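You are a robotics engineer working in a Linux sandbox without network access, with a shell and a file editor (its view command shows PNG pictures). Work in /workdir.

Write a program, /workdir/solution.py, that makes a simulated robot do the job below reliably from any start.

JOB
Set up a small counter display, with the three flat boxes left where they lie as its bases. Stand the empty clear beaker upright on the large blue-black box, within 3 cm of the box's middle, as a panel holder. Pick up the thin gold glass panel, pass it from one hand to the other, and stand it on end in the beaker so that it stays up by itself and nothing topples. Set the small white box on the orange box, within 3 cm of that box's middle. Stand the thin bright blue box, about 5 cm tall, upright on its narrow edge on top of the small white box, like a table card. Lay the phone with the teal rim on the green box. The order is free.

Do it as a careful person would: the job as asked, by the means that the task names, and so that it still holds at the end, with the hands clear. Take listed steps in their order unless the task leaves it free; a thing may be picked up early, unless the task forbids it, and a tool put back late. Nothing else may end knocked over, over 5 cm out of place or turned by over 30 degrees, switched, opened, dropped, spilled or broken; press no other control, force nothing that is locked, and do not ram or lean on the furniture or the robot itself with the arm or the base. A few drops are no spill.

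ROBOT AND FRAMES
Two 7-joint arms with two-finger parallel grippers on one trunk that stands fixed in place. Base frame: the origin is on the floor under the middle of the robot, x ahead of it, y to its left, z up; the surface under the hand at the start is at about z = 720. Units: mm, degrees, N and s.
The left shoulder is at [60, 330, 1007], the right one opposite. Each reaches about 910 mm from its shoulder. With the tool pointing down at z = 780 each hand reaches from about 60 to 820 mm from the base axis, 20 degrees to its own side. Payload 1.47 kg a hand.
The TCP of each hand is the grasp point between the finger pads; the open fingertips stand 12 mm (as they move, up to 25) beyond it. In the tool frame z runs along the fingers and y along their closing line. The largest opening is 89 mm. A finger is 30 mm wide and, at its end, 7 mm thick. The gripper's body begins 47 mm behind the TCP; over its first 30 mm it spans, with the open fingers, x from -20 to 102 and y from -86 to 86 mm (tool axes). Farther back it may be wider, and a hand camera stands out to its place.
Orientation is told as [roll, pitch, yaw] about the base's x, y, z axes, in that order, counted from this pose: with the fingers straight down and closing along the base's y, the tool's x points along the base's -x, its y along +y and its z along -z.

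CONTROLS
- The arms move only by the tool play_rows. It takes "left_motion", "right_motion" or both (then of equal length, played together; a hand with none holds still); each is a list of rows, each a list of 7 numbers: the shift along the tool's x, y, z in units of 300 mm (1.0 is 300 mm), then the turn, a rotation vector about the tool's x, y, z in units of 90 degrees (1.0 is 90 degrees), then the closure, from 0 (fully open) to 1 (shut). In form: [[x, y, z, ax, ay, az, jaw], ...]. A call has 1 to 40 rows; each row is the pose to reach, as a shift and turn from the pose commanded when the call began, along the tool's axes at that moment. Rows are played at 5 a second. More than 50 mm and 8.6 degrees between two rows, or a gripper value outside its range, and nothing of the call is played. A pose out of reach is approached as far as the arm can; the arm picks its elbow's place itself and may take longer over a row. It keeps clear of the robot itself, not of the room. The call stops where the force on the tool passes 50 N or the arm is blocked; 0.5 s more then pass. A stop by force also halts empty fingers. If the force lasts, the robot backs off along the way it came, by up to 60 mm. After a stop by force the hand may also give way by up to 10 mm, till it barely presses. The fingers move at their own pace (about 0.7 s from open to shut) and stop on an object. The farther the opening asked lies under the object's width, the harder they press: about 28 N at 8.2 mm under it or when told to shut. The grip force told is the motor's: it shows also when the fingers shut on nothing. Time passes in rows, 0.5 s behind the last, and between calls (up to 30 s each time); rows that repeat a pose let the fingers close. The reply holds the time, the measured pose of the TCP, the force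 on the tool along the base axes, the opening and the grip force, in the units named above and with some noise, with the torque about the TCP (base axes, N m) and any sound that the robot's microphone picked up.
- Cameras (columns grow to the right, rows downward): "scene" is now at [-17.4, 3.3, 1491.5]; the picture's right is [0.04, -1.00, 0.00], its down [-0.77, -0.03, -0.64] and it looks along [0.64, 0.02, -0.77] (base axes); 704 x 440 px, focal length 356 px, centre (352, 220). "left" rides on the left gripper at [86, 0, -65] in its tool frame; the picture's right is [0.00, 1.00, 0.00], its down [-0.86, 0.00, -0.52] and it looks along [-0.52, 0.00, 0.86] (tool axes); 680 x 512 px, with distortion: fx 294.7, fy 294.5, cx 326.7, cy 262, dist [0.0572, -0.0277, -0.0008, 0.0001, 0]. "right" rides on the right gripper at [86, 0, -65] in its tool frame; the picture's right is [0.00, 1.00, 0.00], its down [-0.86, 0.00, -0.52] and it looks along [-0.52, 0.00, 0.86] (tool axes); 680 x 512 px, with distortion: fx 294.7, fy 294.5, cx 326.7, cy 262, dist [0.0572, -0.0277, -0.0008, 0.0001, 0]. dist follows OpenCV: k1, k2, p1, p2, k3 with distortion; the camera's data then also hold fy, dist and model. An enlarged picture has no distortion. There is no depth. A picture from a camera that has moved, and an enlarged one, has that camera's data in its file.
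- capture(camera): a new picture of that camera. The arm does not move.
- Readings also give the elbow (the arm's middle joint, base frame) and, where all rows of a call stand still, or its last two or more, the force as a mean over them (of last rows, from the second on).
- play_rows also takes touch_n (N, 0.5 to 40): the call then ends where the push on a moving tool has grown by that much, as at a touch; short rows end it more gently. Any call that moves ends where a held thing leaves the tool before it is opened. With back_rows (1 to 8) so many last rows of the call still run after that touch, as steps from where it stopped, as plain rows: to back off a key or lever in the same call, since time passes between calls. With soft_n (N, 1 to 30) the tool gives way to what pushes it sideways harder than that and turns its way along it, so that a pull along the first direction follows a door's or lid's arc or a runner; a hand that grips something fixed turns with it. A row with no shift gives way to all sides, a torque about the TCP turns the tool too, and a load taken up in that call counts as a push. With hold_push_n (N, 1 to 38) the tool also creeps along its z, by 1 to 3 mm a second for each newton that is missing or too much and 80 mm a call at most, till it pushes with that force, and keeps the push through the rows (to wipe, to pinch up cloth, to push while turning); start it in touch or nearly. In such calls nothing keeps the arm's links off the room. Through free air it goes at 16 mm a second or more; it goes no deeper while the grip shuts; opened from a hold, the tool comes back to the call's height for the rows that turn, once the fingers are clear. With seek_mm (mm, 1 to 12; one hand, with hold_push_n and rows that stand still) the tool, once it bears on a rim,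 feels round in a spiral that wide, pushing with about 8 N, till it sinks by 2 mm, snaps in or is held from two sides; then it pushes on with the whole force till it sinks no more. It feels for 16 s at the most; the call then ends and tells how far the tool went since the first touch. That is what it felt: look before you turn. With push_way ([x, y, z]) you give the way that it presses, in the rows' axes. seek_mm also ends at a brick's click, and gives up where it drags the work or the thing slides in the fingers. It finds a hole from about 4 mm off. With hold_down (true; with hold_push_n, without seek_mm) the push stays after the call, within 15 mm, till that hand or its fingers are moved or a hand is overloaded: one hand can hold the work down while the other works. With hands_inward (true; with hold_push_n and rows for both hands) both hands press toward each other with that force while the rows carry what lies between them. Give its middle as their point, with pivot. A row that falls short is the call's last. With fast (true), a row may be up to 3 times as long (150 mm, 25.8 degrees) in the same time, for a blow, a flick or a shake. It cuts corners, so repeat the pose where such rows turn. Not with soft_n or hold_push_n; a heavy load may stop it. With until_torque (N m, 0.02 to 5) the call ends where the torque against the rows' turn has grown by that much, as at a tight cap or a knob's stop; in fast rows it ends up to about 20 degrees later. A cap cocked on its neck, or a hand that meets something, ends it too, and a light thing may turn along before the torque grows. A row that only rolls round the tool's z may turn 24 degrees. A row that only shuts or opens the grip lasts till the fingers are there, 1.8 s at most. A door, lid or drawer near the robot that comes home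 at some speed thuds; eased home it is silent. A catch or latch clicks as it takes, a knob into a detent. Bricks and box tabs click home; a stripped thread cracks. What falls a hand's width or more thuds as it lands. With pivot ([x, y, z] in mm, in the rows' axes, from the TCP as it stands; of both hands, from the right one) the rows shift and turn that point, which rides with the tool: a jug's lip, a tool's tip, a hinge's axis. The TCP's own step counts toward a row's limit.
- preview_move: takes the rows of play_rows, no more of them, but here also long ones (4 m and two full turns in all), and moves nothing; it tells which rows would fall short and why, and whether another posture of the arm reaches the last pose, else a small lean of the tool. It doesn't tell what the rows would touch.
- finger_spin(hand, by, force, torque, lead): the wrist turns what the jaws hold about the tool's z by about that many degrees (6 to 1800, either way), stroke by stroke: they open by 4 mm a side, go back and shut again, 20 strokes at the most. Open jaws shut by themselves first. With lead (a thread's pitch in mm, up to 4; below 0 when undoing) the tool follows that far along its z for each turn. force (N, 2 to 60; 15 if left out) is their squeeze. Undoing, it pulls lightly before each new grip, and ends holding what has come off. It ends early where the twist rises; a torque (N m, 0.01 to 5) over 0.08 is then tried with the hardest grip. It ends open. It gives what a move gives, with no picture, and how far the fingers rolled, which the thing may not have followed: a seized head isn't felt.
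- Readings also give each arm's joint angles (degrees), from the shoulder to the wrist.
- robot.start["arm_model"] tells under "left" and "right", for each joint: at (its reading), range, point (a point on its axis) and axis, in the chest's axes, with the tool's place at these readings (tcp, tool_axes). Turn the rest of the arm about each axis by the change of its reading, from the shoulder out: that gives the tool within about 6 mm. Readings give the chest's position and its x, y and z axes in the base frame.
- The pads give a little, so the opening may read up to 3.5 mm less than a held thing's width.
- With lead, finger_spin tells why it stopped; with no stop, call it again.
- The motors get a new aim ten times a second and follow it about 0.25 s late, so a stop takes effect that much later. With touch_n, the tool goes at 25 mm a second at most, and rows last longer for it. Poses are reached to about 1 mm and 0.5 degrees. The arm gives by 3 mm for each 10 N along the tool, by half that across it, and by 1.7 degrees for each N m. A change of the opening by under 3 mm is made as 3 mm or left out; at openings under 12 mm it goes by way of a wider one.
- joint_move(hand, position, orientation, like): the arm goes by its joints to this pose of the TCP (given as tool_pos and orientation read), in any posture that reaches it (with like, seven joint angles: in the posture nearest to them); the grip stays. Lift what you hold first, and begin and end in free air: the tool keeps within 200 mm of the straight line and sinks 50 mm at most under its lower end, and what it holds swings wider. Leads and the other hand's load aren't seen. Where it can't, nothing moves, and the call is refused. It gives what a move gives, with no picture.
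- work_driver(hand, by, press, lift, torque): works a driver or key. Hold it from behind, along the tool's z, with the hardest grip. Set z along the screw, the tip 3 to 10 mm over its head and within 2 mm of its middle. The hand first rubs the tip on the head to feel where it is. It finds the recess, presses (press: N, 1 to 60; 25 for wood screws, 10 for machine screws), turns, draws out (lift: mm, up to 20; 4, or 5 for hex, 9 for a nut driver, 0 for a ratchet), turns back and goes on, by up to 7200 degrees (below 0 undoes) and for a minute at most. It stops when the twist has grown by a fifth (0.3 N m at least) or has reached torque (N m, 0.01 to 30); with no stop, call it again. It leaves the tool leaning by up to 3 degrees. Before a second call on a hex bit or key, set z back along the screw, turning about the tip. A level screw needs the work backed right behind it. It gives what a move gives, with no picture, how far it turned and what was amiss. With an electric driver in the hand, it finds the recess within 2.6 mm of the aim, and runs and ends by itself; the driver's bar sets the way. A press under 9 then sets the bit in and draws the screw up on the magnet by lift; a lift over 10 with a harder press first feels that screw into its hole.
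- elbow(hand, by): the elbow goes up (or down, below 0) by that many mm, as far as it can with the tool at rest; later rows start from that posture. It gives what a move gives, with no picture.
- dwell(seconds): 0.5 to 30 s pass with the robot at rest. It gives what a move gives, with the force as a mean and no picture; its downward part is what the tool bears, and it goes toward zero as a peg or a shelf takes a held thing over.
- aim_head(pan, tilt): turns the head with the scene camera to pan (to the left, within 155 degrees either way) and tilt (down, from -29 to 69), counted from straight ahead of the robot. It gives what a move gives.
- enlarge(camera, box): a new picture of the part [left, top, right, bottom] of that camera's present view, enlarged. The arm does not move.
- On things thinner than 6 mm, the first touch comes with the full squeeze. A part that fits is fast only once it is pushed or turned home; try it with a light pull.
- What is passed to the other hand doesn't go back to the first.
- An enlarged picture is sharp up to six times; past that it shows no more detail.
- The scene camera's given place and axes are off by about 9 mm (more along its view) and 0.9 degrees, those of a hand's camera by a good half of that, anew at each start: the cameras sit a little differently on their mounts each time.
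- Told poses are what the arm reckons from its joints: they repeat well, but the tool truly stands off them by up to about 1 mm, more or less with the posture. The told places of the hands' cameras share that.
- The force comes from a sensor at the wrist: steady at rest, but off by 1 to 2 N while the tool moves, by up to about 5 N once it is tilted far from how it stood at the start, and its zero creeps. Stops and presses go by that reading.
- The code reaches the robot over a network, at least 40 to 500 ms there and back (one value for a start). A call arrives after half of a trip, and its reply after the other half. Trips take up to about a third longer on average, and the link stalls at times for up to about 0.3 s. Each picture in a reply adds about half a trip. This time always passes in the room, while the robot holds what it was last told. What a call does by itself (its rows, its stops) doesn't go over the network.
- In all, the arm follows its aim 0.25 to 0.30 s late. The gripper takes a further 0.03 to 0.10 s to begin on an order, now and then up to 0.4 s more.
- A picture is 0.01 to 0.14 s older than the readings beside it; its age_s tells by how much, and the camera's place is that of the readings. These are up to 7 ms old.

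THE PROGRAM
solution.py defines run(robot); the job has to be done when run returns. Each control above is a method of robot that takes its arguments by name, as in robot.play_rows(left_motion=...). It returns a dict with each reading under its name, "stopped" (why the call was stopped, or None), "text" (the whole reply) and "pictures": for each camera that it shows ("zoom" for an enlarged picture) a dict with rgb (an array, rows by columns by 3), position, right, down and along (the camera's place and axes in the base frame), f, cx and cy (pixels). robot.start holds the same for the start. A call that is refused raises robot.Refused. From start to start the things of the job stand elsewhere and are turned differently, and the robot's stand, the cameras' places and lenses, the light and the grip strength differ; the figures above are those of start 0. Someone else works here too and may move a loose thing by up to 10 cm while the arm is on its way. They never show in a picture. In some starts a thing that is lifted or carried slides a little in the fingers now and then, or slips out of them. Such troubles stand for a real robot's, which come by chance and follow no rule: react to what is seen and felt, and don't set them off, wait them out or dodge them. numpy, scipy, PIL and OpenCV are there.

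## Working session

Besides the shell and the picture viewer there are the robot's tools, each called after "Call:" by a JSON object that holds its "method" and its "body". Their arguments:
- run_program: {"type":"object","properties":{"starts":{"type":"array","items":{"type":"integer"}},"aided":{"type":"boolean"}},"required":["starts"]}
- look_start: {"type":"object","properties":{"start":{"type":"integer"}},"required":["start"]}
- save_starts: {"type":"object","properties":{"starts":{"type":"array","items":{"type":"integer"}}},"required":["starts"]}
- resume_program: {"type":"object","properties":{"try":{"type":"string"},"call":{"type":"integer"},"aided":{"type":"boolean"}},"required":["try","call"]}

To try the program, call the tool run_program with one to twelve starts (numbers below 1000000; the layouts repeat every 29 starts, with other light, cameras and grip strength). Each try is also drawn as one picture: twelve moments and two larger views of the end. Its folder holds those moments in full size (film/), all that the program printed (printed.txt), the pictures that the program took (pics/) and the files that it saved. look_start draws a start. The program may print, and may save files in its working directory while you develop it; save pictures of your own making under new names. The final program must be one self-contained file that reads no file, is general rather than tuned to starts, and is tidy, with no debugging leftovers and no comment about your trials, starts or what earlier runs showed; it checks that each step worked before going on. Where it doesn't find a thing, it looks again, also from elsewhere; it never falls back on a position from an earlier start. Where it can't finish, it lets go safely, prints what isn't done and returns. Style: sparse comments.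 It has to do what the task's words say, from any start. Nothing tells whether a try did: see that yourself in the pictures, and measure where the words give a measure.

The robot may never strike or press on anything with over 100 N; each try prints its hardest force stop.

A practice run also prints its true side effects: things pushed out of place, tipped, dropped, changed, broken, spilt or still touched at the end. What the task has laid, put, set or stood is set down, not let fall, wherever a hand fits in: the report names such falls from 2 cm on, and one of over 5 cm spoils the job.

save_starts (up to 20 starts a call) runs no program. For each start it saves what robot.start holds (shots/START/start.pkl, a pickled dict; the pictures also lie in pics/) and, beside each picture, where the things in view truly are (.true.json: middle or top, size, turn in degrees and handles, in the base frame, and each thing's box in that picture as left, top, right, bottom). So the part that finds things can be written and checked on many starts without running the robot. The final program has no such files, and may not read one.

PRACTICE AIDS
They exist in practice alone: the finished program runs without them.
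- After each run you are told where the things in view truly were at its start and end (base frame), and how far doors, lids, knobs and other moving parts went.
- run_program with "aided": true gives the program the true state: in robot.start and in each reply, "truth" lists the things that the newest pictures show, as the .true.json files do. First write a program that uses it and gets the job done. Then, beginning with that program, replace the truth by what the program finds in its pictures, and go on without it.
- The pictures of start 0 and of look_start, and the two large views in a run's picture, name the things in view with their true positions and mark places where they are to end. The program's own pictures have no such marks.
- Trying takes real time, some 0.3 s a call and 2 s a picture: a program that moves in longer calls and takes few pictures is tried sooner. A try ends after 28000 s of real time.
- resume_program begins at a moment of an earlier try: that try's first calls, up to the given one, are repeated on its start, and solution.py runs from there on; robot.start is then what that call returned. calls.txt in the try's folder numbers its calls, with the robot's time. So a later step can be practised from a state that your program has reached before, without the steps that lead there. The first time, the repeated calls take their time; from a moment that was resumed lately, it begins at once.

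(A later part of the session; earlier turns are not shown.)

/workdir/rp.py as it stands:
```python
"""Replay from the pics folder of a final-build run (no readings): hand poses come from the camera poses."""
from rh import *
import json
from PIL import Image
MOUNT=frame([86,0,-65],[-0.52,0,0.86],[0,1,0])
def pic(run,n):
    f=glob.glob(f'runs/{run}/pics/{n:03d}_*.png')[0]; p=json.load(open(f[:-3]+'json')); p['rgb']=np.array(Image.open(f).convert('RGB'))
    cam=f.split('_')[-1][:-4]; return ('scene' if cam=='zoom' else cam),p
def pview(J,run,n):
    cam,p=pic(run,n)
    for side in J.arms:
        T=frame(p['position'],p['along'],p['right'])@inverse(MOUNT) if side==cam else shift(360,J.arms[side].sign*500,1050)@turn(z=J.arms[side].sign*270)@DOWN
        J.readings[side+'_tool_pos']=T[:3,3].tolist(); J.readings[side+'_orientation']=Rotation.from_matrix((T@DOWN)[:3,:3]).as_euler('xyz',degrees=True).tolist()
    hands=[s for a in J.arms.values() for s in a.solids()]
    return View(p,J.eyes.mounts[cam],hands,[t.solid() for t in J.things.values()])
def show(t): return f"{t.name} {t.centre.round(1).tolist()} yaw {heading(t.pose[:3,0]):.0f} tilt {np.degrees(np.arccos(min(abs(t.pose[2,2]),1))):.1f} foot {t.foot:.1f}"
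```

```bash
cd /workdir; python3 - <<'E'
import glob,cv2,numpy as np,os
ims=[]
for n in ('159_zoom','160_left','170_left','171_zoom','173_left','174_zoom','180_left','181_zoom'):
    im=cv2.resize(cv2.imread(f'runs/029_start246/pics/{n}.png'),(360,250)); cv2.putText(im,n,(3,14),0,.5,(255,0,255),1); ims.append(im)
cv2.imwrite('v/m.png',np.vstack([np.hstack(ims[i:i+4]) for i in (0,4)]))
E
cat runs/029_start246/pics/170_left.json | tr -d '\n ' | cut -c1-500; echo; cat t_213.py | head -30
```

```text
{"position":[522.1,165.0,1089.1],"right":[0.3221,-0.9467,0.0049],"down":[-0.8123,-0.2736,0.5152],"along":[-0.4865,-0.1699,-0.8571],"f":294.7,"cx":326.7,"cy":262.0,"fy":294.5,"dist":[0.0572,-0.0277,-0.0008,0.0001,0],"model":"radial","age_s":0.098}

from rp import *
run='023_start213'
log=load('runs/024_start213'); J=job_at(log,0)
views=[pview(J,run,n) for n in (8,11,13,16,21,23,26,28,36,37)]
print(J.eyes.take_stock(views)); J.eyes.carve(views)
for t in J.things.values(): print(show(t))
T=J.things
T['beaker'].pose=shift(541,-74,812.5); T['white box'].pose=shift(486,150,758)@turn(z=97); T['blue box'].pose=shift(486,149,796)@turn(z=97)
del T['panel']
J.panel_arms=[J.arms['right']]
V=[pview(J,run,n) for n in (126,129,131,133,139,141,144,146,151,152)]
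print(J.eyes.track(T['phone'],V),show(T['phone']))
print(J.eyes.seek('panel',V)); print(show(T['panel']) if 'panel' in T else None)
for n in ('phone','panel'):
    if n in T: print(n,'covered',J.covered(T[n]),J.plan(T[n])[:2])
pickle.dump(({n:(t.pose,t.size) for n,t in T.items()},J.eyes.clutter,J.eyes.bare,J.eyes.edge),open('/tmp/s213a.pkl','wb'))
V=[pview(J,run,n) for n in (199,201,204,206,213,215,217,219,225,226)]
del T['phone']
print(J.eyes.seek('panel',V),J.eyes.seek('phone',V)); print([show(T[n]) for n in ('panel','phone')])
T['phone'].pose=shift(571,-375,746)@turn(z=-103)
t0=time.time(); print(J.plan(T['panel'])[:2], J.way_out(T['panel']) is not None, time.time()-t0)
pickle.dump(({n:(t.pose,t.size) for n,t in T.items()},J.eyes.clutter,J.eyes.bare,J.eyes.edge),open('/tmp/s213b.pkl','wb'))
im=np.dstack([J.eyes.bare*120]*3).astype(np.uint8); im[J.eyes.clutter>0]=(0,0,200)
for t in T.values(): cv2.polylines(im,[cv2.convexHull(np.stack(cells(t.solid())[::-1],1).astype(np.int32))],True,(0,255,0))
cv2.imwrite('v/m.png',cv2.resize(im[::-1,::-1],None,fx=3,fy=3,interpolation=cv2.INTER_NEAREST))
```

View /workdir/v/m.png

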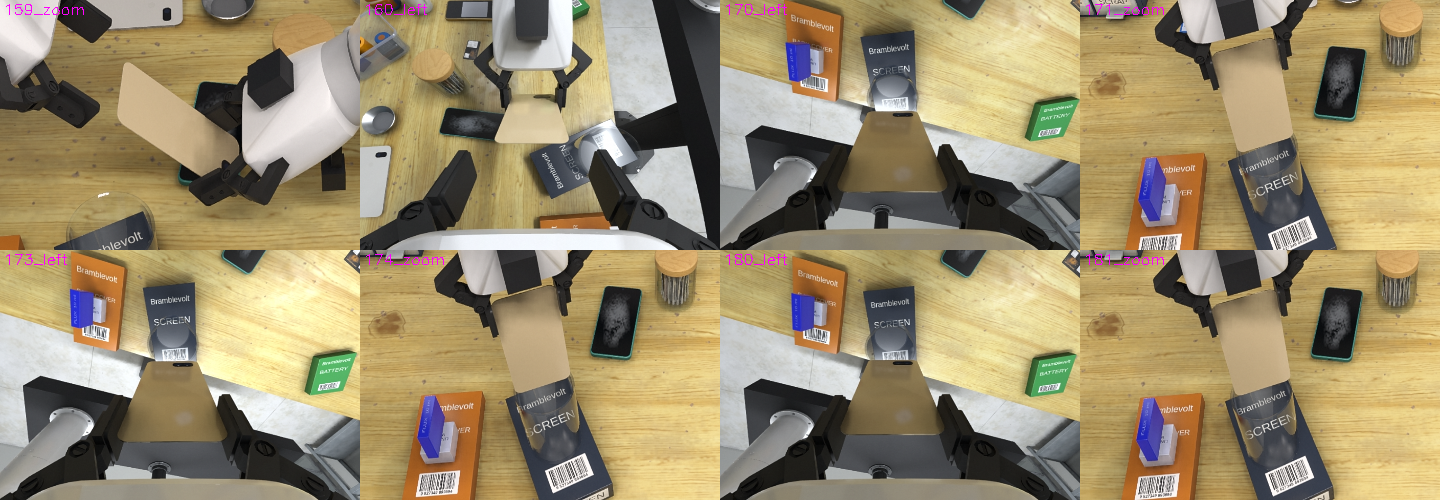

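```bash
cd /workdir && md5sum solution.py final_027.py && wc -l solution.py src/*.py && ls runs | tail -30
```

```text
fdf613ca73cf21f4cb15c910aab435b5  solution.py
fdf613ca73cf21f4cb15c910aab435b5  final_027.py
  1529 solution.py
   162 src/a_geom.py
   212 src/b_arm.py
   213 src/c_plan.py
   213 src/d_view.py
   169 src/e_eyes.py
   560 src/f_job.py
   104 src/z_dev.py
  3162 total
027_start229
027_start230
027_start231
027_start232
027_start233
027_start234
027_start235
027_start236
027_start237
027_start238
027_start239
027_start240
028_start32
028_start35
028_start39
029_start241
029_start242
029_start243
029_start244
029_start245
029_start246
029_start247
029_start248
029_start249
029_start250
029_start251
029_start252
030_start235
030_start241
030_start246
```

```bash
cd /workdir && cat src/f_job.py | cut -c1-200 | sed -n 1,420p
```

```text
# ---------------------------------------------------------------- the job

LOOKOUTS = (((420, 130, 1010), 0, 0), ((560, 40, 980), 90, 12), ((640, 200, 980), 180, 20), ((520, 330, 1000), 270, 0))
LOOKOUT_SHIFTS = ((0, 0, 0), (-90, 110, 10))
LEEWAY = {"beaker": 20, "white box": 20, "blue box": 13, "phone": 28, "panel": 30}
FOOT = 76.1  # a grip on the beaker's foot is narrower than this, one near its rim wider
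PITCH = 360 / BEAKER_FACETS
EASY, DETOUR = 12.0, 6.0
MOST_TRIES = 10
BOWS = (0, -0.12, 0.12, -0.25, 0.25, -0.4, 0.4)


class Job:
    def __init__(self, robot):
        self.robot, self.readings = robot, dict(robot.start)
        self.arms = {side: Arm(robot, self.readings, side) for side in ("left", "right")}
        self.eyes = Eyes(robot, self.arms)
        self.things, self.unseen, self.fallen, self.tried = self.eyes.things, [], set(), {name: [] for name in GOALS}
        self.panel_arms, self.passed, self.widest = list(self.arms.values())[::-1], False, 0.0

    def other(self, arm):
        return self.arms["right" if arm.side == "left" else "left"]

    def arms_for(self, thing):
        """The panel stays with the hand that had it last; only before it is passed may the other try, in the end."""
        bound = thing.name == "panel" and (self.passed or len(self.tried["panel"]) < MOST_TRIES / 2)
        return self.panel_arms if bound else self.arms.values()

    def loads(self):
        return [arm.load for arm in self.arms.values() if arm.load]

    def space(self, floor=TABLE, without=None):
        table = Thing("table", shift(self.eyes.edge + 392, 0, TABLE), (800, 1600, 0))
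        return Space([thing for thing in (*self.things.values(), table) if thing.top > floor + 1
                      and thing.name != without and thing not in self.loads()], self.eyes.clutter)

    def done(self, name):
        """Whether the thing is in its place and was set down there; one that fell there is to be set anew."""
        thing, base = self.things.get(name), self.things.get(GOALS[name])
        if not thing or not base or thing in self.loads() or name in self.fallen or thing.offset_from(base) > LEEWAY[name]:
            return False
        if name == "panel":
            return thing.on_end and base.foot - 10 < thing.foot < base.top - 20
        return thing.upright and abs(thing.foot - base.top) < 6

    # ------------------------------------------------------------ getting about

    def lowest_route(self, arm, goal, bow, space):
        """The lowest route on which the arm and its load keep clear, with less margin near a cramped end."""
        gap = max(arm.gap, arm.opening)
        points = np.vstack([finger_points(gap)] + ([apply(arm.in_hand, arm.load.skin)] if arm.load else []))

        def margins(poses):
            swept = np.concatenate([arm.outline(poses, gap), apply(poses, points)], 1)
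            return np.min([space.known.clearance(swept), space.clutter.clearance(swept) + 10, swept[..., 2].min(1) - TABLE], 0)

        first, last = np.maximum(margins(np.array([arm.pose, goal])) - 1, 12)
        for height in np.arange(min(arm.pose[2, 3], goal[2, 3]), 1200, 20):
            legs = arm.route(goal, height, bow)
            growth = 4 * np.arange(len(legs[1]))
            if (margins(legs[1]) > np.minimum(first + growth, last + growth[::-1]).clip(0, 26)).all():
                break
        return legs

    def hazard(self, arm, poses, space):
        """Grows with awkward postures, with how high a load is carried and with how little of the way is over bare table."""
        hazards = 2.0 * np.isinf(arm.strain(poses)) + 0.05
        if arm.load:
            load = apply(poses @ arm.in_hand, arm.load.skin)
            bare = (self.eyes.bare > 0) & (space.known.maps[-1] == 0)
            hazards += (load[..., 2].min(1) - TABLE) / 100 * (1.3 - bare[cells(load)].mean(1))
        return hazards.sum()

    def travel(self, arm, goal):
        space = self.space()
        legs = min((self.lowest_route(arm, goal, bow, space) for bow in BOWS), key=lambda legs: self.hazard(arm, legs[1], space))
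        arm.move([*np.vstack(legs)[1:-1], goal])
        arm.raise_elbow()

    def park(self, arm):
        goal = shift(360, arm.sign * 500, 1050) @ turn(z=arm.sign * 270) @ DOWN
        if not arm.load:
            arm.opening = OPEN
        if apart(arm.pose, goal)[0] > 20:
            self.travel(arm, goal)
        arm.unwind()

    def stand_back(self):
        """Takes the hands up and away from the things, with what they still hold."""
        for arm in self.arms.values():
            if arm.load and not arm.holds():
                self.fallen.add(self.things.pop(arm.load.name).name)
                arm.load = None
            if arm.pose[2, 3] < 970:
                if not arm.load:
                    arm.set_opening(arm.gap + 20, 2)
                arm.rise(HOVER)

    # ------------------------------------------------------------ looking

    def sweep(self, offset):
        """Pictures of the table from all sides, by the hands that are free."""
        views = []
        for arm in self.arms.values():
            self.park(self.other(arm))
            for position, yaw, lean in [] if arm.load else LOOKOUTS[::1 if arm.posture(arm.pose)[1] < 0 else -1]:
                x, y, z = np.add(position, offset)
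                self.travel(arm, shift(x, arm.sign * y, z) @ turn(y=-lean) @ turn(z=arm.sign * yaw) @ DOWN)
                views.append(self.eyes.look(arm.side))
            self.park(arm)
        return views + self.eyes.overview()

    def survey(self):
        self.readings.update(self.robot.aim_head(pan=0, tilt=50))
        views = []
        for offset in LOOKOUT_SHIFTS:
            views += self.sweep(offset)
            self.unseen = self.eyes.take_stock(views)
            if not self.unseen:
                break
        self.eyes.carve(views)

    def look_from(self, arm, pose, opening=OPEN):
        for idle in self.arms.values():
            if idle is not arm or arm.twist() > 55:
                self.park(idle)
        arm.opening = opening
        self.travel(arm, pose)
        return self.eyes.look(arm.side)

    def find_top(self, thing):
        """Looks at one end of a toppled box; its top is the end that bears print."""
        space, options = self.space(without=thing.name), []
        for arm, end, distance in product(self.arms.values(), (1, -1), (70, 110)):
            way = end * thing.pose[:3, 2]
            pose = frame(thing.centre + distance * (way + UP), -UP, way)
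            sight = thing.centre + way * thing.size[2] / 2 + np.arange(10, 60, 10)[:, None] * (way + UP)
            cost = arm.strain(pose) + space.hand_cost(arm, pose[None], OPEN)[0] + space.cost(sight) + distance / 40 - 30 * way[2]
            options.append((np.inf if arm.load else cost, arm, end, pose))
        cost, arm, end, pose = by_cost(options)
        if np.isfinite(cost):
            view = self.look_from(arm, pose)
            if self.eyes.track(thing, [view]) and view.shows_print(thing, end) != (end > 0):
                thing.pose = thing.pose @ turn(x=180)

    def unconfirmed(self, names, views):
        """Follows the things in the views, the top ones first; one that is in place vouches for those under it."""
        missing, vouched = [], []
        for name in names:
            if name in vouched or name in self.things and self.eyes.track(self.things[name], views):
                vouched += [GOALS[name]] if name in GOALS and self.done(name) else []
            else:
                missing.append(name)
        return missing

    def review(self):
        for arm in sorted(self.arms.values(), key=lambda arm: arm.load is not None):
            self.park(arm)
        names = [name for name in (*reversed(GOALS), *BASES) if self.things.get(name) not in self.loads()]
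        missing = self.unconfirmed(names, self.eyes.overview() + [self.eyes.look(side) for side in self.arms])
        self.unseen = [name for name in names if name in missing + self.unseen]
        for offset in LOOKOUT_SHIFTS:
            if self.unseen:
                views = self.sweep(offset)
                self.unseen = [name for name in self.unconfirmed(self.unseen, views) if not self.eyes.seek(name, views)]
        for thing in self.things.values():
            if thing.name.endswith("box") and not thing.upright and thing not in self.loads():
                self.find_top(thing)

    # ------------------------------------------------------------ planning

    def spots_on_base(self, thing):
        base, period = self.things[GOALS[thing.name]], 90 if thing.name.endswith("box") else 180
        along = 0 if base.name in ROUND else heading(base.pose[:3, 0])
        centre = shift(*base.centre[:2], base.top + thing.size[2] / 2) @ turn(z=along)
        yaws = np.arange(0, 360, 15)
        costs = np.minimum(yaws % period, -yaws % period) / 15 * (thing.name not in ROUND)
        poses = [centre @ turn(z=yaw) for yaw in yaws]
        floor = TABLE if thing.name == "panel" else base.top
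        return Spots(thing, poses, costs, self.space(floor, thing.name), floor)

    def spots_on_table(self, thing):
        """Bare places between the arms, where a thing can wait for another grip; a toppled one may lie across there."""
        tilts = (0, -40, 40, -140, 140) if thing.name == "panel" else (0,)
        rests = [(turn(z=yaw) @ turn(x=tilt), DETOUR) for yaw, tilt in product(range(0, 360, 30), tilts)]
        if thing.name in TOPPLED_SLIDES and not thing.upright:
            rests += [(turn(x=tilt) @ turn(z=roll), 10 * DETOUR) for tilt, roll in product((-90, 90), range(0, 360, 90))]
        places = np.array([shift(x, y, TABLE) for x, y in product(range(360, 700, 25), range(-250, 200, 25))])
        poses = np.vstack([places @ shift(z=Thing(thing.name, rest).height / 2) @ rest for rest, _ in rests])
        costs = np.repeat([cost for _, cost in rests], len(places)) + norm(poses[:, :2, 3] - (520, -100)) / 80
        costs += sum(3 + 3 * (norm(poses[:, :2, 3] - tool[:2, 3]) < 120) for tool in self.tried[thing.name])
        bare = self.eyes.bare[cells(apply(poses, thing.skin))].all(1)
        return Spots(thing, poses[bare], costs[bare], self.space(TABLE, thing.name), TABLE)

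    def seat(self, arm, in_hand, space):
        """The cost and the pose of the panel in the beaker, held like this and set across the beaker's widest."""
        poses = np.array([seated(self.things["beaker"], self.widest + k * PITCH, held_end(in_hand)) for k in range(BEAKER_FACETS)])
        tools = poses @ inverse(in_hand)
        costs = reach_cost(arm, tools, 120) + space.hand_cost(arm, tools, OPEN) + (0 if sees_face(in_hand) else 2 * DETOUR)
        return by_cost(zip(costs, poses))

    def meeting(self, giver, in_hand, space):
        """The cost, the panel's pose and the other hand's hold on its free end for the handover."""
        taker, end = self.other(giver), -held_end(in_hand)
        places = (OFFERS if giver.side == "right" else MIRROR @ OFFERS @ MIRROR @ turn(z=180)) @ turn(z=90 - 90 * end)
        gives = places @ inverse(in_hand)
        give_costs = giver.strain(gives) + (places[:, 2, 3] - 880) / 100 + 4 * (1 + gives[:, 2, 2])
        best = np.inf, None, None
        for lean, flip in product((0, -15, 15), (0, 180)):
            hold = frame((0, end * 63, 0), (0, -end, 0), UP) @ turn(z=flip) @ turn(y=lean) @ shift(z=27 - tip_length(71))
            takes, waits = places @ hold, places @ hold @ shift(z=-60)
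            costs = give_costs + taker.strain(takes) + taker.strain(waits) + 4 * (1 + takes[:, 2, 2])
            costs += (lean / 15) ** 2 + self.seat(taker, inverse(hold), space)[0]

            def crowding(rows):
                return space.cost(apply(places[rows], self.things["panel"].skin)) + sum(
                    space.hand_cost(arm, poses[rows], OPEN) for arm, poses in ((giver, gives), (taker, takes), (taker, waits)))

            if costs.min() < best[0] and hands_apart(inverse(in_hand), hold) > 20:
                cost, row = settle(costs, crowding)
                best = by_cost([best, (cost, places[row], hold)])
        return best

    def places(self, thing):
        """Where a thing may be laid. The panel is laid only across the beaker, where it can be gripped well."""
        return [self.spots_on_base(thing)] + ([] if thing.name == "panel" else [self.spots_on_table(thing)])

    def panel_cost(self, arm, in_hand, space):
        return (self.seat if self.passed else self.meeting)(arm, in_hand, space)[0]

    def plan(self, thing):
        """The cheapest way to take the thing and to go on with it, as (cost, arm, grasp)."""
        def onward(arm, grasp):
            laid = min(spots.best(arm, grasp.in_hand, grasp.width)[0] for spots in places)
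            return min(self.panel_cost(arm, grasp.in_hand, space), laid + 5 * DETOUR) if thing.name == "panel" else laid

        if thing.name == "panel":
            floor = TABLE - 40 if thing.foot < TABLE + 5 else TABLE
        else:
            floor = thing.foot if TABLE < thing.foot < TABLE + 60 else TABLE
        candidates, space, places = grasps(thing, floor), self.space(floor, thing.name), self.places(thing)
        for grasp, tool in product(candidates, self.tried[thing.name]):
            grasp.cost += 6 * np.less(apart(grasp.pose, tool), (8, 5)).all()
        best = np.inf, None, None
        for arm in self.arms_for(thing):
            weighed = set()
            for cost, grasp in rank_grasps(arm, candidates, space, floor):
                if cost < best[0] and grasp.in_hand.tobytes() not in weighed:
                    weighed.add(grasp.in_hand.tobytes())
                    best = by_cost([best, (cost + onward(arm, grasp), arm, grasp)])
        return best

    def slipway(self, thing):
        """The cells over which a thing may be dragged."""
        return (self.eyes.bare > 0) | footprint(thing, 8) | (MAP_X < self.eyes.edge + 12) & (thing.name == "panel")

    def drags(self, thing, courses, gap):
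        """The ways to drag a thing under the fingertips through two poses each, as (cost, arm, tool poses, end)."""
        space, slipway, ways = self.space(TABLE, thing.name), self.slipway(thing), []
        holds, hold_costs = presses(thing, gap)
        for stop, end in courses:
            legs = (thing.pose, stop), (stop, end)
            path = np.array([blend(*leg, t) for leg in legs for t in np.linspace(0, 1, 20)])
            swept, tools = apply(path, thing.skin), path @ holds[:, None]
            clearances = space.known.clearance(swept)
            if clearances.min() > min(clearances[0], 6) - 2 and slipway[cells(swept)].all() and apart(thing.pose, end)[1] < 120:
                effort = sum(0.03 * distance + 6 * angle / (distance + 1) for distance, angle in (apart(*leg) for leg in legs))
                borne = apply(tools[:, -1], finger_points(gap))[..., 0].min(1) > self.eyes.edge + 15
                effort += np.maximum(12 - clearances, 0).mean() + 3 * space.cost(swept[-1] * [1, 1, 0] + TABLE * UP)
                for arm in self.arms_for(thing):
                    costs = hold_costs + arm.strain(tools[:, ::3]).max(1) + reach_cost(arm, tools[:, 0])
                    cost, row = settle(np.where(borne, costs, np.inf), lambda rows: [
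                        space.hand_cost(arm, poses, gap, TABLE - 5).max() for poses in tools[rows, ::3]])
                    ways += [(cost + effort, arm, tools[row], end)] if np.isfinite(cost) else []
        return sorted(ways, key=lambda way: way[0])

    def short_drags(self, thing, spins, gap):
        ends = [shift(*far * turn(z=yaw)[:3, 0]) @ about(thing.centre, turn(z=spin)) @ thing.pose
                for yaw, far, spin in product(range(0, 360, 20), (45, 70, 95, 120, 160), spins)]
        return self.drags(thing, [(blend(thing.pose, end, 0.5), end) for end in ends
                                  if all(norm((end - tool)[:2, 3]) > 40 for tool in self.tried[thing.name])], gap)

    def way_out(self, thing):
        """The arm, gap and tool poses that drag a thing into the open, or the flat panel on toward the table's edge."""
        if thing.name != "panel" or thing.height > 10:
            return next(((arm, 14, tools) for _, arm, tools, _ in self.short_drags(thing, (0,), 14)), None)
        ends = [shift(self.eyes.edge + 24, y, thing.centre[2]) @ turn(z=yaw) for y, yaw in product(range(-400, 401, 40), (90, -90))]
        courses = [(shift(back) @ end, end) for end, back in product(ends, range(0, 421, 60))
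                   if back or apart(thing.pose, end)[0] > 30]
        for _, arm, tools, end in self.drags(thing, courses, 44)[:30]:
            if self.plan(Thing("panel", end))[1]:
                return arm, 44, tools
        free = self.slipway(thing) & (self.space(TABLE, "panel").known.maps[1] == 0)
        rest = drag_lengths("panel", free, (MAP_X < self.eyes.edge + 24) & (abs(MAP_Y) < 300))
        ways = sorted(self.short_drags(thing, (0, -30, 30, -60, 60), 44), key=lambda way: way[0] + rest(way[3]) / 10)
        return next(((arm, 44, tools) for _, arm, tools, _ in ways), None)

    def covered(self, thing):
        return any((footprint(thing, 12) & footprint(other)).any() for other in self.things.values() if other.foot > thing.top - 1)

    def due(self):
        """The things that are not yet in place and whose base is ready for them."""
        for name, base in GOALS.items():
            ready = self.done(base) if base in GOALS else base in self.things
            if ready and name in self.things and not self.done(name) and len(self.tried[name]) < MOST_TRIES:
                yield self.things[name]

    def next_step(self):
        """The first thing that is easy to take now; a hard one waits till the others have made room."""
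        hard = []
        for thing in self.due():
            cost, arm, grasp = self.plan(thing)
            if cost < EASY and not self.covered(thing):
                return thing, arm, grasp
            hard += [(thing, arm, grasp)] if arm else []
        return min(reversed(hard), key=lambda step: len(self.tried[step[0].name]) + 3 * self.covered(step[0]), default=None)

    # ------------------------------------------------------------ handling

    def approach(self, thing, arm, grasp):
        """Comes over the thing and looks at it from there. Returns the arm, the grasp and the pose for it."""
        for _ in range(4):
            planned = thing.pose
            if not self.eyes.track(thing, [self.look_from(arm, shift(z=HOVER) @ grasp.pose, grasp.opening)]):
                self.unseen.append(thing.name)
                raise Trouble(f"the {thing.name} is not where it was")
            distance, angle = apart(planned, thing.pose)
            if distance < 8 and angle < 6:
                return arm, grasp, thing.pose @ inverse(planned) @ grasp.pose
            _, arm, grasp = self.plan(thing)
            if not arm:
                break
        raise Trouble(f"no way to take the {thing.name}")

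    def make_room(self):
        """Drags a low thing that no grip can reach to where one can. Tells whether there was one."""
        for thing in self.due():
            way = thing.foot < TABLE + 5 and thing.height < (70 if thing.name == "panel" else 48) and self.way_out(thing)
            if way:
                (arm, gap, tools), planned = way, thing.centre
                self.tried[thing.name].append(tools[0])
                self.eyes.track(thing, [self.look_from(arm, shift(z=HOVER) @ tools[0], gap)])
                if norm(thing.centre - planned) < 8:
                    arm.move([shift(z=12) @ tools[0]])
                    if arm.feel([shift(z=-thing.height / 2 - 5) @ tools[0]], 3, 3):
                        arm.call(shift(z=arm.pose[2, 3] - tools[0, 2, 3]) @ tools, hold_push_n=7)
                        thing.pose = tools[-1] @ inverse(tools[0]) @ thing.pose
                        thing.drop_level()
                    arm.follow([shift(z=HOVER) @ arm.pose], 0.6)
                self.review()
                return True
        return False

    def square_up(self, arm, thing, pose):
        """Turns a thing that is gripped askew to the pose, where it lies, and grips it anew."""
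        start, opening = arm.pose, arm.opening
        arm.follow([pose @ inverse(thing.pose) @ start], 0.4)
        arm.set_opening(OPEN, 2)
        thing.pose = pose
        arm.move([start], 0.6)
        arm.set_opening(opening, 4)

    def pick_up(self, thing, arm, grasp):
        self.tried[thing.name].append(grasp.pose)
        arm, grasp, goal = self.approach(thing, arm, grasp)
        arm.move([shift(z=GRIP_DEPTH[thing.name] + 12) @ goal])
        if arm.feel([goal], 5):
            raise Trouble(f"a finger met something on its way around the {thing.name}")
        if thing.name not in GLASS and len(self.tried[thing.name]) < 3 and self.eyes.look(arm.side).shows_wood(thing):
            raise Trouble(f"the {thing.name} is no longer between the fingers")
        if grasp.on_floor:
            advance = (tip_length(grasp.width) - tip_length(arm.gap)) * abs(goal[2, 2])
            touched = arm.feel([shift(z=-advance - 5) @ goal], 1.5, 3)
            arm.move([shift(z=arm.pose[2, 3] + advance - 1.5 - goal[2, 3] if touched else 1) @ goal])
        arm.set_opening(grasp.width - SQUEEZE, 4)
        if arm.holds() and arm.gap > grasp.width + 0.6 and apart(thing.pose, goal @ grasp.in_hand)[1] > 2:
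            self.square_up(arm, thing, goal @ grasp.in_hand)
        if not arm.holds() or not -6.5 < arm.gap - grasp.width < (5 if thing.name == "white box" else 2):
            raise Trouble(f"the grip on the {thing.name} failed")
        if thing.name == "beaker" and not thing.upright and (arm.gap > FOOT) != (inverse(grasp.in_hand)[2, 3] > 0):
            thing.pose = thing.pose @ turn(x=180)
            raise Trouble("the beaker lies with its mouth the other way")
        arm.load, arm.in_hand = thing, grasp.in_hand
        if thing.name == "panel":
            self.panel_arms = [arm]
        arm.rise(50, 0.4)

    def gauge(self, arm):
        """Grips the standing beaker at four headings; the openings tell across which it is widest."""
        start, centre, gaps = arm.pose, arm.load.centre, [arm.gap]
        way = -arm.sign * np.sign(arm.posture(start)[1])
        arm.load = None
        for k in (1, 2, 3):
            arm.set_opening(OPEN)
            arm.call([about(centre, turn(z=way * k * PITCH / 4)) @ start])
            arm.set_opening(gaps[0] - SQUEEZE, 2)
            gaps.append(arm.gap)
        if np.ptp(gaps) > 4:
            raise Trouble("the beaker does not stand between the fingers")
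        self.widest = heading(start[:3, 1]) + way * heading((gaps[0] - gaps[2], gaps[1] - gaps[3])) / BEAKER_FACETS

    def lower(self, arm, goal):
        """Brings the load down until it is borne; one that hangs askew is pressed level. Tells whether it has landed."""
        touched = arm.feel([shift(z=5) @ goal], 4) or arm.feel([shift(z=-8) @ goal], 1.2)
        if arm.pose[2, 3] > goal[2, 3] + 6:
            arm.feel([shift(z=-3) @ goal], 2, 9)
        return touched and arm.pose[2, 3] < goal[2, 3] + 30

    def let_go(self, arm, pose):
        thing = arm.load
        if thing.name == "beaker":
            self.gauge(arm)
        arm.load, thing.pose = None, pose
        self.fallen.discard(thing.name)
        arm.set_opening(arm.gap + 20, 3)
        arm.rise(HOVER)

    def set_down(self, arm):
        thing, base = arm.load, self.things[GOALS[arm.load.name]]
        for _ in range(3):
```

```bash
cd /workdir && cat src/f_job.py | cut -c1-200 | sed -n 420,560p
```

```text
        for _ in range(3):
            planned = base.pose
            cost, pose = by_cost(spots.best(arm, arm.in_hand, arm.gap) for spots in self.places(thing))
            if not np.isfinite(cost):
                raise Trouble(f"no place for the {thing.name}")
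            self.travel(arm, shift(z=40) @ pose @ inverse(arm.in_hand))
            self.eyes.track(base, [self.eyes.look(arm.side)])
            if apart(planned, base.pose)[0] < 12:
                base.pose = planned
                break
        if not self.lower(arm, pose @ inverse(arm.in_hand)):
            raise Trouble(f"the {thing.name} did not land where it should")
        self.let_go(arm, pose)
        if thing.name != "beaker" and not self.eyes.track(thing, [self.eyes.look(arm.side)]):
            raise Trouble(f"the {thing.name} did not stay where it was set")

    def pass_panel(self, giver):
        taker, panel = self.other(giver), giver.load
        for _ in range(3):
            cost, place, hold = self.meeting(giver, giver.in_hand, self.space())
            if not np.isfinite(cost):
                raise Trouble("no way to pass the panel")
            self.park(taker)
            self.travel(giver, place @ inverse(giver.in_hand))
            self.travel(taker, place @ hold @ shift(z=-60))
            self.eyes.refit(giver, [self.eyes.close_up(panel.centre, 350)] + [self.eyes.look(side) for side in self.arms])
            if apart(place, panel.pose)[1] < 10:
                break
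        goal = panel.pose @ hold
        taker.move([goal @ shift(z=-40)])
        if not taker.feel([goal], 5):
            taker.set_opening(panel.size[0] - SQUEEZE, 4)
        if not taker.holds():
            taker.set_opening(OPEN)
            taker.move([goal @ shift(z=-60)])
            raise Trouble("the other hand missed the panel")
        giver.load, taker.load, taker.in_hand = None, panel, inverse(hold)
        self.panel_arms, self.passed = [taker], True
        giver.set_opening(OPEN, 2)
        giver.move([giver.pose @ shift(z=-70)])
        self.park(giver)

    def way_in(self, arm, seat):
        """One corner of the panel dips in and runs against the wall, so that the other clears the rim."""
        beaker = self.things["beaker"]
        side = seat[:3, 0] * np.sign(seat[:3, 0] @ (arm.shoulder - beaker.centre))
        upright = shift(*(MOUTH - arm.load.size[0] / 2) * side + (beaker.height - SEAT - 9) * UP) @ seat
        tilted = about(beaker.centre + beaker.height / 2 * UP + MOUTH * side, turn(*13 * np.cross(UP, side))) @ upright
        stages = ((tilted, -9, 18), (tilted, -9, 0), (tilted, 2.5, 0), (upright, 2.5, -2), (seat, 0, 65))
        return [shift(*over * side + up * UP) @ pose @ inverse(arm.in_hand) for pose, over, up in stages]

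    def aim_panel(self, arm):
        """Hangs the panel over the beaker and measures both. Returns the pose in which it is to stand."""
        panel, beaker = arm.load, self.things["beaker"]
        for _ in range(3):
            cost, seat = self.seat(arm, arm.in_hand, self.space())
            if not np.isfinite(cost):
                raise Trouble("no way to bring the panel to the beaker")
            self.travel(arm, shift(z=115) @ seat @ inverse(arm.in_hand))
            views = [self.eyes.look(arm.side), self.eyes.close_up(panel.centre - 60 * UP, 450)]
            if sees_face(arm.in_hand):
                self.eyes.refit(arm, views)
            self.eyes.track(beaker, views)
            if panel.offset_from(beaker) < 6:
                break
        return shift(*beaker.centre[:2] - seat[:2, 3]) @ seat

    def stand_panel(self, arm):
        panel = arm.load
        for _ in range(4):
            seat = self.aim_panel(arm)
            start, *path = self.way_in(arm, seat)
            arm.move([start], 0.5)
            if not arm.feel(path, 4):
                break
            arm.rise(45)
        else:
            raise Trouble("the panel does not clear the beaker's rim")
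        for twist in (0, 2, -1, 1):
            pose = about(seat[:3, 3], turn(z=twist * PITCH / 4)) @ seat
            goal = pose @ inverse(arm.in_hand)
            path = [shift(z=8) @ arm.pose, shift(z=arm.pose[2, 3] + 8 - goal[2, 3]) @ goal] if twist else []
            if not (arm.feel(path + [shift(z=8) @ goal], 4) or arm.feel([shift(z=-30) @ goal], 1.2)):
                arm.rise(150)
                raise Trouble("the beaker is not under the panel")
            if arm.pose[2, 3] < goal[2, 3] + 18:
                break
        self.let_go(arm, panel.pose)
        if not self.eyes.track(panel, [self.eyes.look(arm.side), self.eyes.close_up(panel.centre, 450)]):
            raise Trouble("the panel did not stay where it was set")

    def advance(self):
        """Does the next piece of the job; tells whether there was one."""
        arm = next((arm for arm in self.arms.values() if arm.load), None)
        if not arm:
            step = self.next_step()
            if not step:
                return self.make_room()
            self.pick_up(*step)
        elif arm.load.name == "panel" and np.isfinite(self.panel_cost(arm, arm.in_hand, self.space())):
            (self.stand_panel if self.passed else self.pass_panel)(arm)
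        else:
            self.set_down(arm)
        return True

    def give_up(self):
        """Lays down what a hand still holds."""
        self.stand_back()
        for arm in self.arms.values():
            if arm.load:
                cost, pose = self.spots_on_table(arm.load).best(arm, arm.in_hand, arm.gap)
                if np.isfinite(cost):
                    self.travel(arm, shift(z=40) @ pose @ inverse(arm.in_hand))
                    self.lower(arm, pose @ inverse(arm.in_hand))
                    self.let_go(arm, pose)
            self.park(arm)

    def attempt(self, action):
        try:
            return action()
        except (Trouble, self.robot.Refused) as trouble:
            print("Setback:", trouble)

    def round(self):
        """Looks the table over and does what is left; tells whether nothing was."""
        self.stand_back()
        self.review() if self.things else self.survey()
        return not sum(1 for _ in takewhile(lambda _: self.advance(), range(24)))

    def run(self):
        if not any(self.attempt(self.round) for _ in range(10)):
            self.attempt(self.give_up)
        for name, base in GOALS.items():
            if not self.done(name):
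                print(f"Not done: the {name} is not in its place at the {base}.")
            elif name in self.unseen:
                print(f"Not confirmed: the {name} was set down but is not seen there.")


def run(robot):
    Job(robot).run()
```

```bash
cd /workdir && cat src/e_eyes.py | cut -c1-200; cat rp.py; cat t_213.py
```

```text
# ---------------------------------------------------------------- finding things

LEVELS = TABLE + np.array([0, 8, 16, 28, 40, 55, 70, 90, 110, 135, 160, 190, 220, 260])
REACHABLE = np.hypot(MAP_X, MAP_Y) < 980
FLAT = np.eye(4)
NUDGES = ((16, 0), (-16, 0), (0, 16), (0, -16))


def template(shape, yaw, hollow):
    """A filter that answers to this flat shape, or to its border alone, against its surroundings."""
    size = int(abs(shape).max() * 1.5 / CELL) + 5
    inside = np.zeros((2 * size + 1,) * 2, np.uint8)
    outline = (shape @ turn(z=yaw)[:2, :2].T / CELL + size)[:, ::-1]
    cv2.fillConvexPoly(inside, cv2.convexHull(np.round(outline * 16).astype(np.int32)), 1, shift=4)
    ring = cv2.dilate(inside, disc(3 if hollow else 4)) - cv2.dilate(inside, disc(0 if hollow else 1))
    inside -= hollow * cv2.erode(inside, disc(3))
    return (inside / inside.sum() - ring / ring.sum()).astype(np.float32)


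class Eyes:
    def __init__(self, robot, arms):
        self.robot, self.arms, self.things = robot, arms, {}
        self.mounts = {camera: np.zeros(6) for camera in ("scene", *arms)}
        self.free = np.zeros((len(LEVELS), *GRID), bool)
        self.clutter, self.bare, self.edge, self.scene = np.zeros(GRID), np.ones(GRID, np.uint8), CORNER[0], None

    def look(self, camera, box=None):
        reply = self.robot.capture(camera=camera) if box is None else self.robot.enlarge(camera=camera, box=box)
        hands = [solid for arm in self.arms.values() for solid in arm.solids()]
        return View(next(iter(reply["pictures"].values())), self.mounts[camera], hands,
                    [thing.solid() for thing in self.things.values()])

    def close_up(self, point, span):
        """The scene camera's enlarged view of a stretch of that many mm around a point."""
        self.scene = self.scene or self.look("scene")
        (pixel,), (depth,) = self.scene.project(np.array([point], float))
        limit = np.array(self.scene.valid.shape[::-1])
        size = limit * np.clip(span * self.scene.K[0, 0] / depth / limit[0], 1 / 6, 1)
        corner = np.clip(pixel - size / 2, 0, limit - size)
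        return self.look("scene", [int(v) for v in (*corner, *corner + size)])

    def overview(self):
        return [self.close_up((580, y, TABLE), 850) for y in (230, -230)]

    def unblocked(self, view, thing):
        """The pixels in which nothing known stands before the thing."""
        return view.clear([other.solid() for other in self.things.values()
                           if other.name not in (thing.name, "beaker") and other.centre[2] > thing.top])

    def fit(self, things, views, radii, freedom=SLIDING, mounts=()):
        """Draws the things' outlines onto the views' edges. Returns the share of them that is seen there."""
        pairs = [(view, thing, self.unblocked(view, thing)) for view in views for thing in things if view.shows(thing.solid())]
        moved = np.zeros(len(things) * len(freedom))
        for radius in radii:
            sightings = [Sighting(view, thing, radius, clear) for view, thing, clear in pairs if view.shows(thing.solid())]
            adjust(sightings, things, freedom, moved, mounts, max(radius / 4, 0.6))
        visible = sum(s.visible.sum() for s in sightings)
        return sum(s.matched() for s in sightings) / max([visible, 1] + [0.4 * len(s.visible) for s in sightings])

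    def guesses(self, name, views, rests=(FLAT,), floors=((TABLE, True),)):
        """Poses at which the views, laid over each other in level planes, have the thing's colour and size."""
        found = []
        for rest, (floor, area) in product(rests, floors):
            model = Thing(name, rest)
            model.pose = shift(z=floor + model.height / 2) @ rest
            shape = apply(model.pose, model.visible_corners())
            tube = name == "beaker" and model.upright
            tall = model.upright and model.height > 40
            levels = np.linspace(floor + model.height / 8, model.top, 4) if tall else [shape[:, 2].mean()]
            total, weight = np.zeros(GRID, np.float32), np.full(GRID, 0.3 * len(levels), np.float32)
            for view in views:
                clear = self.unblocked(view, model)
                total += sum(view.on_plane(cv2.blur((view.look(name) - 0.5) * clear, (3, 3)), z) for z in levels)
                weight += sum(view.on_plane(clear, z) for z in levels)
            yaws = [0] if tube else range(-84, 96, 12)
            scores = np.array([cv2.filter2D(total / weight, -1, template(shape[:, :2], yaw, name == "beaker")) for yaw in yaws])
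            best = scores.max(0) * (area & REACHABLE) * (1 + cv2.dilate(self.bare, disc(4))) / 2
            for i, j in np.argwhere((best == cv2.dilate(best, np.ones((11, 11)))) & (best > (0.06 if tube else 0.12))):
                pose = shift(MAP_X[i, j], MAP_Y[i, j]) @ turn(z=yaws[scores[:, i, j].argmax()]) @ model.pose
                found.append((best[i, j], pose))
        return sorted(found, key=lambda guess: -guess[0])[:8 * len(rests)]

    def find(self, name, views, rests=(FLAT,), floors=((TABLE, True),), freedoms=(SLIDING,), hints=()):
        """Looks for the thing, also where it was last known. Notes its pose and tells whether it was found."""
        known = self.things.get(name)
        guesses = self.guesses(name, views, rests, floors)
        guesses += [(likeness, shift(*nudge) @ pose) for likeness, pose in guesses[:2] for nudge in NUDGES]
        guesses += [(0.3, pose) for pose in hints]
        if name == "white box":
            guesses += [(likeness, about(pose[:3, 3], turn(z=90)) @ pose) for likeness, pose in guesses[:4]]
        ranked = []
        for (likeness, pose), freedom in product(guesses + ([(1.1, known.pose)] if known else []), freedoms):
            thing = Thing(name, pose)
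            unmoved = known is not None and pose is known.pose
            share = self.fit([thing], views, (8, 5, 3) if unmoved else (14, 6, 3), freedom)
            share -= 0.15 * (not unmoved and self.clutter[cells(thing.centre)] > 0)
            if share > (0.5 if unmoved else 0.68) - 0.1 * (name == "beaker"):
                ranked.append((share + likeness / 3 - 0.06 * (freedom is FREE), thing))
        if ranked:
            best = max(ranked, key=lambda pair: pair[0])[1]
            self.things.setdefault(name, best).pose = best.pose
        return bool(ranked)

    def track(self, thing, views):
        """Looks for the thing, resting as it did, as far as someone may have moved it without its resting otherwise."""
        propped = thing.name == "panel" and thing.height > 4
        stacked = TABLE + 4 < thing.foot < TABLE + 60
        near = np.hypot(MAP_X - thing.centre[0], MAP_Y - thing.centre[1]) < (20 if propped or stacked else 130)
        rest, freedoms = shift(*-thing.centre) @ thing.pose, (SLIDING, FREE) if propped else (SLIDING,)
        return self.find(thing.name, views, [rest], [(thing.foot, near)], freedoms)

    def seek(self, name, views):
        """Looks for a thing that may have fallen anywhere and onto any side, or leans on something."""
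        held = [arm.load for arm in self.arms.values()]
        floors = [(TABLE, True)] + [(t.top, footprint(t, 8)) for t in self.things.values()
                                    if t.name not in (name, "beaker", "panel", "blue box") and t not in held]
        rests = [FLAT, turn(x=90), turn(y=90)][:{"white box": 3, "blue box": 3, "beaker": 2}.get(name, 1)]
        hints = [seated(self.things["beaker"], yaw) for yaw in range(0, 180, 15) if name == "panel" and "beaker" in self.things]
        return self.find(name, views, rests, floors, (SLIDING, FREE), hints)

    def refit(self, arm, views):
        """Measures how the load lies in the hand, where it may slide and swing between the pads."""
        tool, axes, best = arm.pose, arm.pose[:3, :3].T, (0.5, arm.load.pose)
        for swing, sunk in product((0, -8, 8, -16, 16, -26, 26, -38, 38, -52, 52), (0, 10)):
            thing = Thing(arm.load.name, shift(z=-sunk) @ tool @ turn(y=swing) @ arm.in_hand)
            freedom = np.block([[axes, 0 * axes], [np.radians(np.cross(axes, thing.centre - tool[:3, 3])), axes]])
            share = self.fit([thing], views, (12, 7, 3, 3), freedom * np.c_[[4, 0.5, 4, 2, 4, 2]])
            best = max(best, (share - abs(swing) / 400, thing.pose), key=lambda pair: pair[0])
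        arm.load.pose, arm.in_hand = best[1], inverse(tool) @ best[1]

    def take_stock(self, views):
        """Finds all things and, from them, the cameras' true places. Returns the names of those not found."""
        def calibrate(radii):
            boxes = [thing for name, thing in self.things.items() if name.endswith("box")]
            self.fit(boxes, views, radii, mounts=list(self.mounts.values()))

        self.things.clear()
        for name in (*BASES, "blue box"):
            for _, pose in self.guesses(name, views)[:1]:
                self.things[name] = Thing(name, pose)
        calibrate((22, 10, 4))
        self.things.clear()
        if self.find("panel", views, floors=[(z, True) for z in TABLE + np.arange(0, 130, 20)], freedoms=(LEVEL,)):
            (x, y, _), height = self.things["panel"].centre, max(self.things["panel"].foot - TABLE, 0)
            self.things["stand"] = Thing("stand", shift(x, y, TABLE + height / 2), (*SIZES["stand"][:2], height))
        for name in (*BASES, "blue box", "white box", "phone", "beaker"):
            self.find(name, views)
        calibrate((4, 3))
        return [name for name in (*BASES, *GOALS) if name not in self.things]

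    def carve(self, views):
        """Maps the clutter: wherever wood or a known thing's top is seen, the space before it is free."""
        things = self.things.values()
        for view in views:
            clear = view.clear()
            wood = (cv2.medianBlur(view.look("wood"), 5) > 0.5) & ~view.cover([thing.solid() for thing in things], 2)
            for free, z in zip(self.free, LEVELS):
                seen = wood | view.cover([thing.solid() for thing in things if thing.top < z], 2)
                free |= view.on_plane(seen * clear, z) > 0.9
        for thing in things:
            self.free[0] |= footprint(thing, 8) & (thing.foot < TABLE + 5)
        self.bare = cv2.morphologyEx(self.free[0].astype(np.uint8), cv2.MORPH_CLOSE, disc(2))
        self.edge = np.percentile(MAP_X[self.bare[:, abs(MAP_Y[0]) < 350].argmax(0), 0], 70) + CELL
        table = np.zeros(GRID, np.uint8)
        cv2.fillConvexPoly(table, cv2.convexHull(cv2.findNonZero(cv2.erode(self.bare, disc(3)))), 1)
        heights = np.where(self.free.any(0), LEVELS[self.free.argmax(0)], LEVELS[-1]) * ~self.free[0] * table
        self.clutter = cv2.morphologyEx(heights.astype(np.float32), cv2.MORPH_OPEN, np.ones((3, 3)))


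"""Replay from the pics folder of a final-build run (no readings): hand poses come from the camera poses."""
from rh import *
import json
from PIL import Image
MOUNT=frame([86,0,-65],[-0.52,0,0.86],[0,1,0])
def pic(run,n):
    f=glob.glob(f'runs/{run}/pics/{n:03d}_*.png')[0]; p=json.load(open(f[:-3]+'json')); p['rgb']=np.array(Image.open(f).convert('RGB'))
    cam=f.split('_')[-1][:-4]; return ('scene' if cam=='zoom' else cam),p
def pview(J,run,n):
    cam,p=pic(run,n)
    for side in J.arms:
        T=frame(p['position'],p['along'],p['right'])@inverse(MOUNT) if side==cam else shift(360,J.arms[side].sign*500,1050)@turn(z=J.arms[side].sign*270)@DOWN
        J.readings[side+'_tool_pos']=T[:3,3].tolist(); J.readings[side+'_orientation']=Rotation.from_matrix((T@DOWN)[:3,:3]).as_euler('xyz',degrees=True).tolist()
    hands=[s for a in J.arms.values() for s in a.solids()]
    return View(p,J.eyes.mounts[cam],hands,[t.solid() for t in J.things.values()])
def show(t): return f"{t.name} {t.centre.round(1).tolist()} yaw {heading(t.pose[:3,0]):.0f} tilt {np.degrees(np.arccos(min(abs(t.pose[2,2]),1))):.1f} foot {t.foot:.1f}"
from rp import *
run='023_start213'
log=load('runs/024_start213'); J=job_at(log,0)
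views=[pview(J,run,n) for n in (8,11,13,16,21,23,26,28,36,37)]
print(J.eyes.take_stock(views)); J.eyes.carve(views)
for t in J.things.values(): print(show(t))
T=J.things
T['beaker'].pose=shift(541,-74,812.5); T['white box'].pose=shift(486,150,758)@turn(z=97); T['blue box'].pose=shift(486,149,796)@turn(z=97)
del T['panel']
J.panel_arms=[J.arms['right']]
V=[pview(J,run,n) for n in (126,129,131,133,139,141,144,146,151,152)]
print(J.eyes.track(T['phone'],V),show(T['phone']))
print(J.eyes.seek('panel',V)); print(show(T['panel']) if 'panel' in T else None)
for n in ('phone','panel'):
    if n in T: print(n,'covered',J.covered(T[n]),J.plan(T[n])[:2])
pickle.dump(({n:(t.pose,t.size) for n,t in T.items()},J.eyes.clutter,J.eyes.bare,J.eyes.edge),open('/tmp/s213a.pkl','wb'))
V=[pview(J,run,n) for n in (199,201,204,206,213,215,217,219,225,226)]
del T['phone']
print(J.eyes.seek('panel',V),J.eyes.seek('phone',V)); print([show(T[n]) for n in ('panel','phone')])
T['phone'].pose=shift(571,-375,746)@turn(z=-103)
t0=time.time(); print(J.plan(T['panel'])[:2], J.way_out(T['panel']) is not None, time.time()-t0)
pickle.dump(({n:(t.pose,t.size) for n,t in T.items()},J.eyes.clutter,J.eyes.bare,J.eyes.edge),open('/tmp/s213b.pkl','wb'))
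im=np.dstack([J.eyes.bare*120]*3).astype(np.uint8); im[J.eyes.clutter>0]=(0,0,200)
for t in T.values(): cv2.polylines(im,[cv2.convexHull(np.stack(cells(t.solid())[::-1],1).astype(np.int32))],True,(0,255,0))
cv2.imwrite('v/m.png',cv2.resize(im[::-1,::-1],None,fx=3,fy=3,interpolation=cv2.INTER_NEAREST))
```

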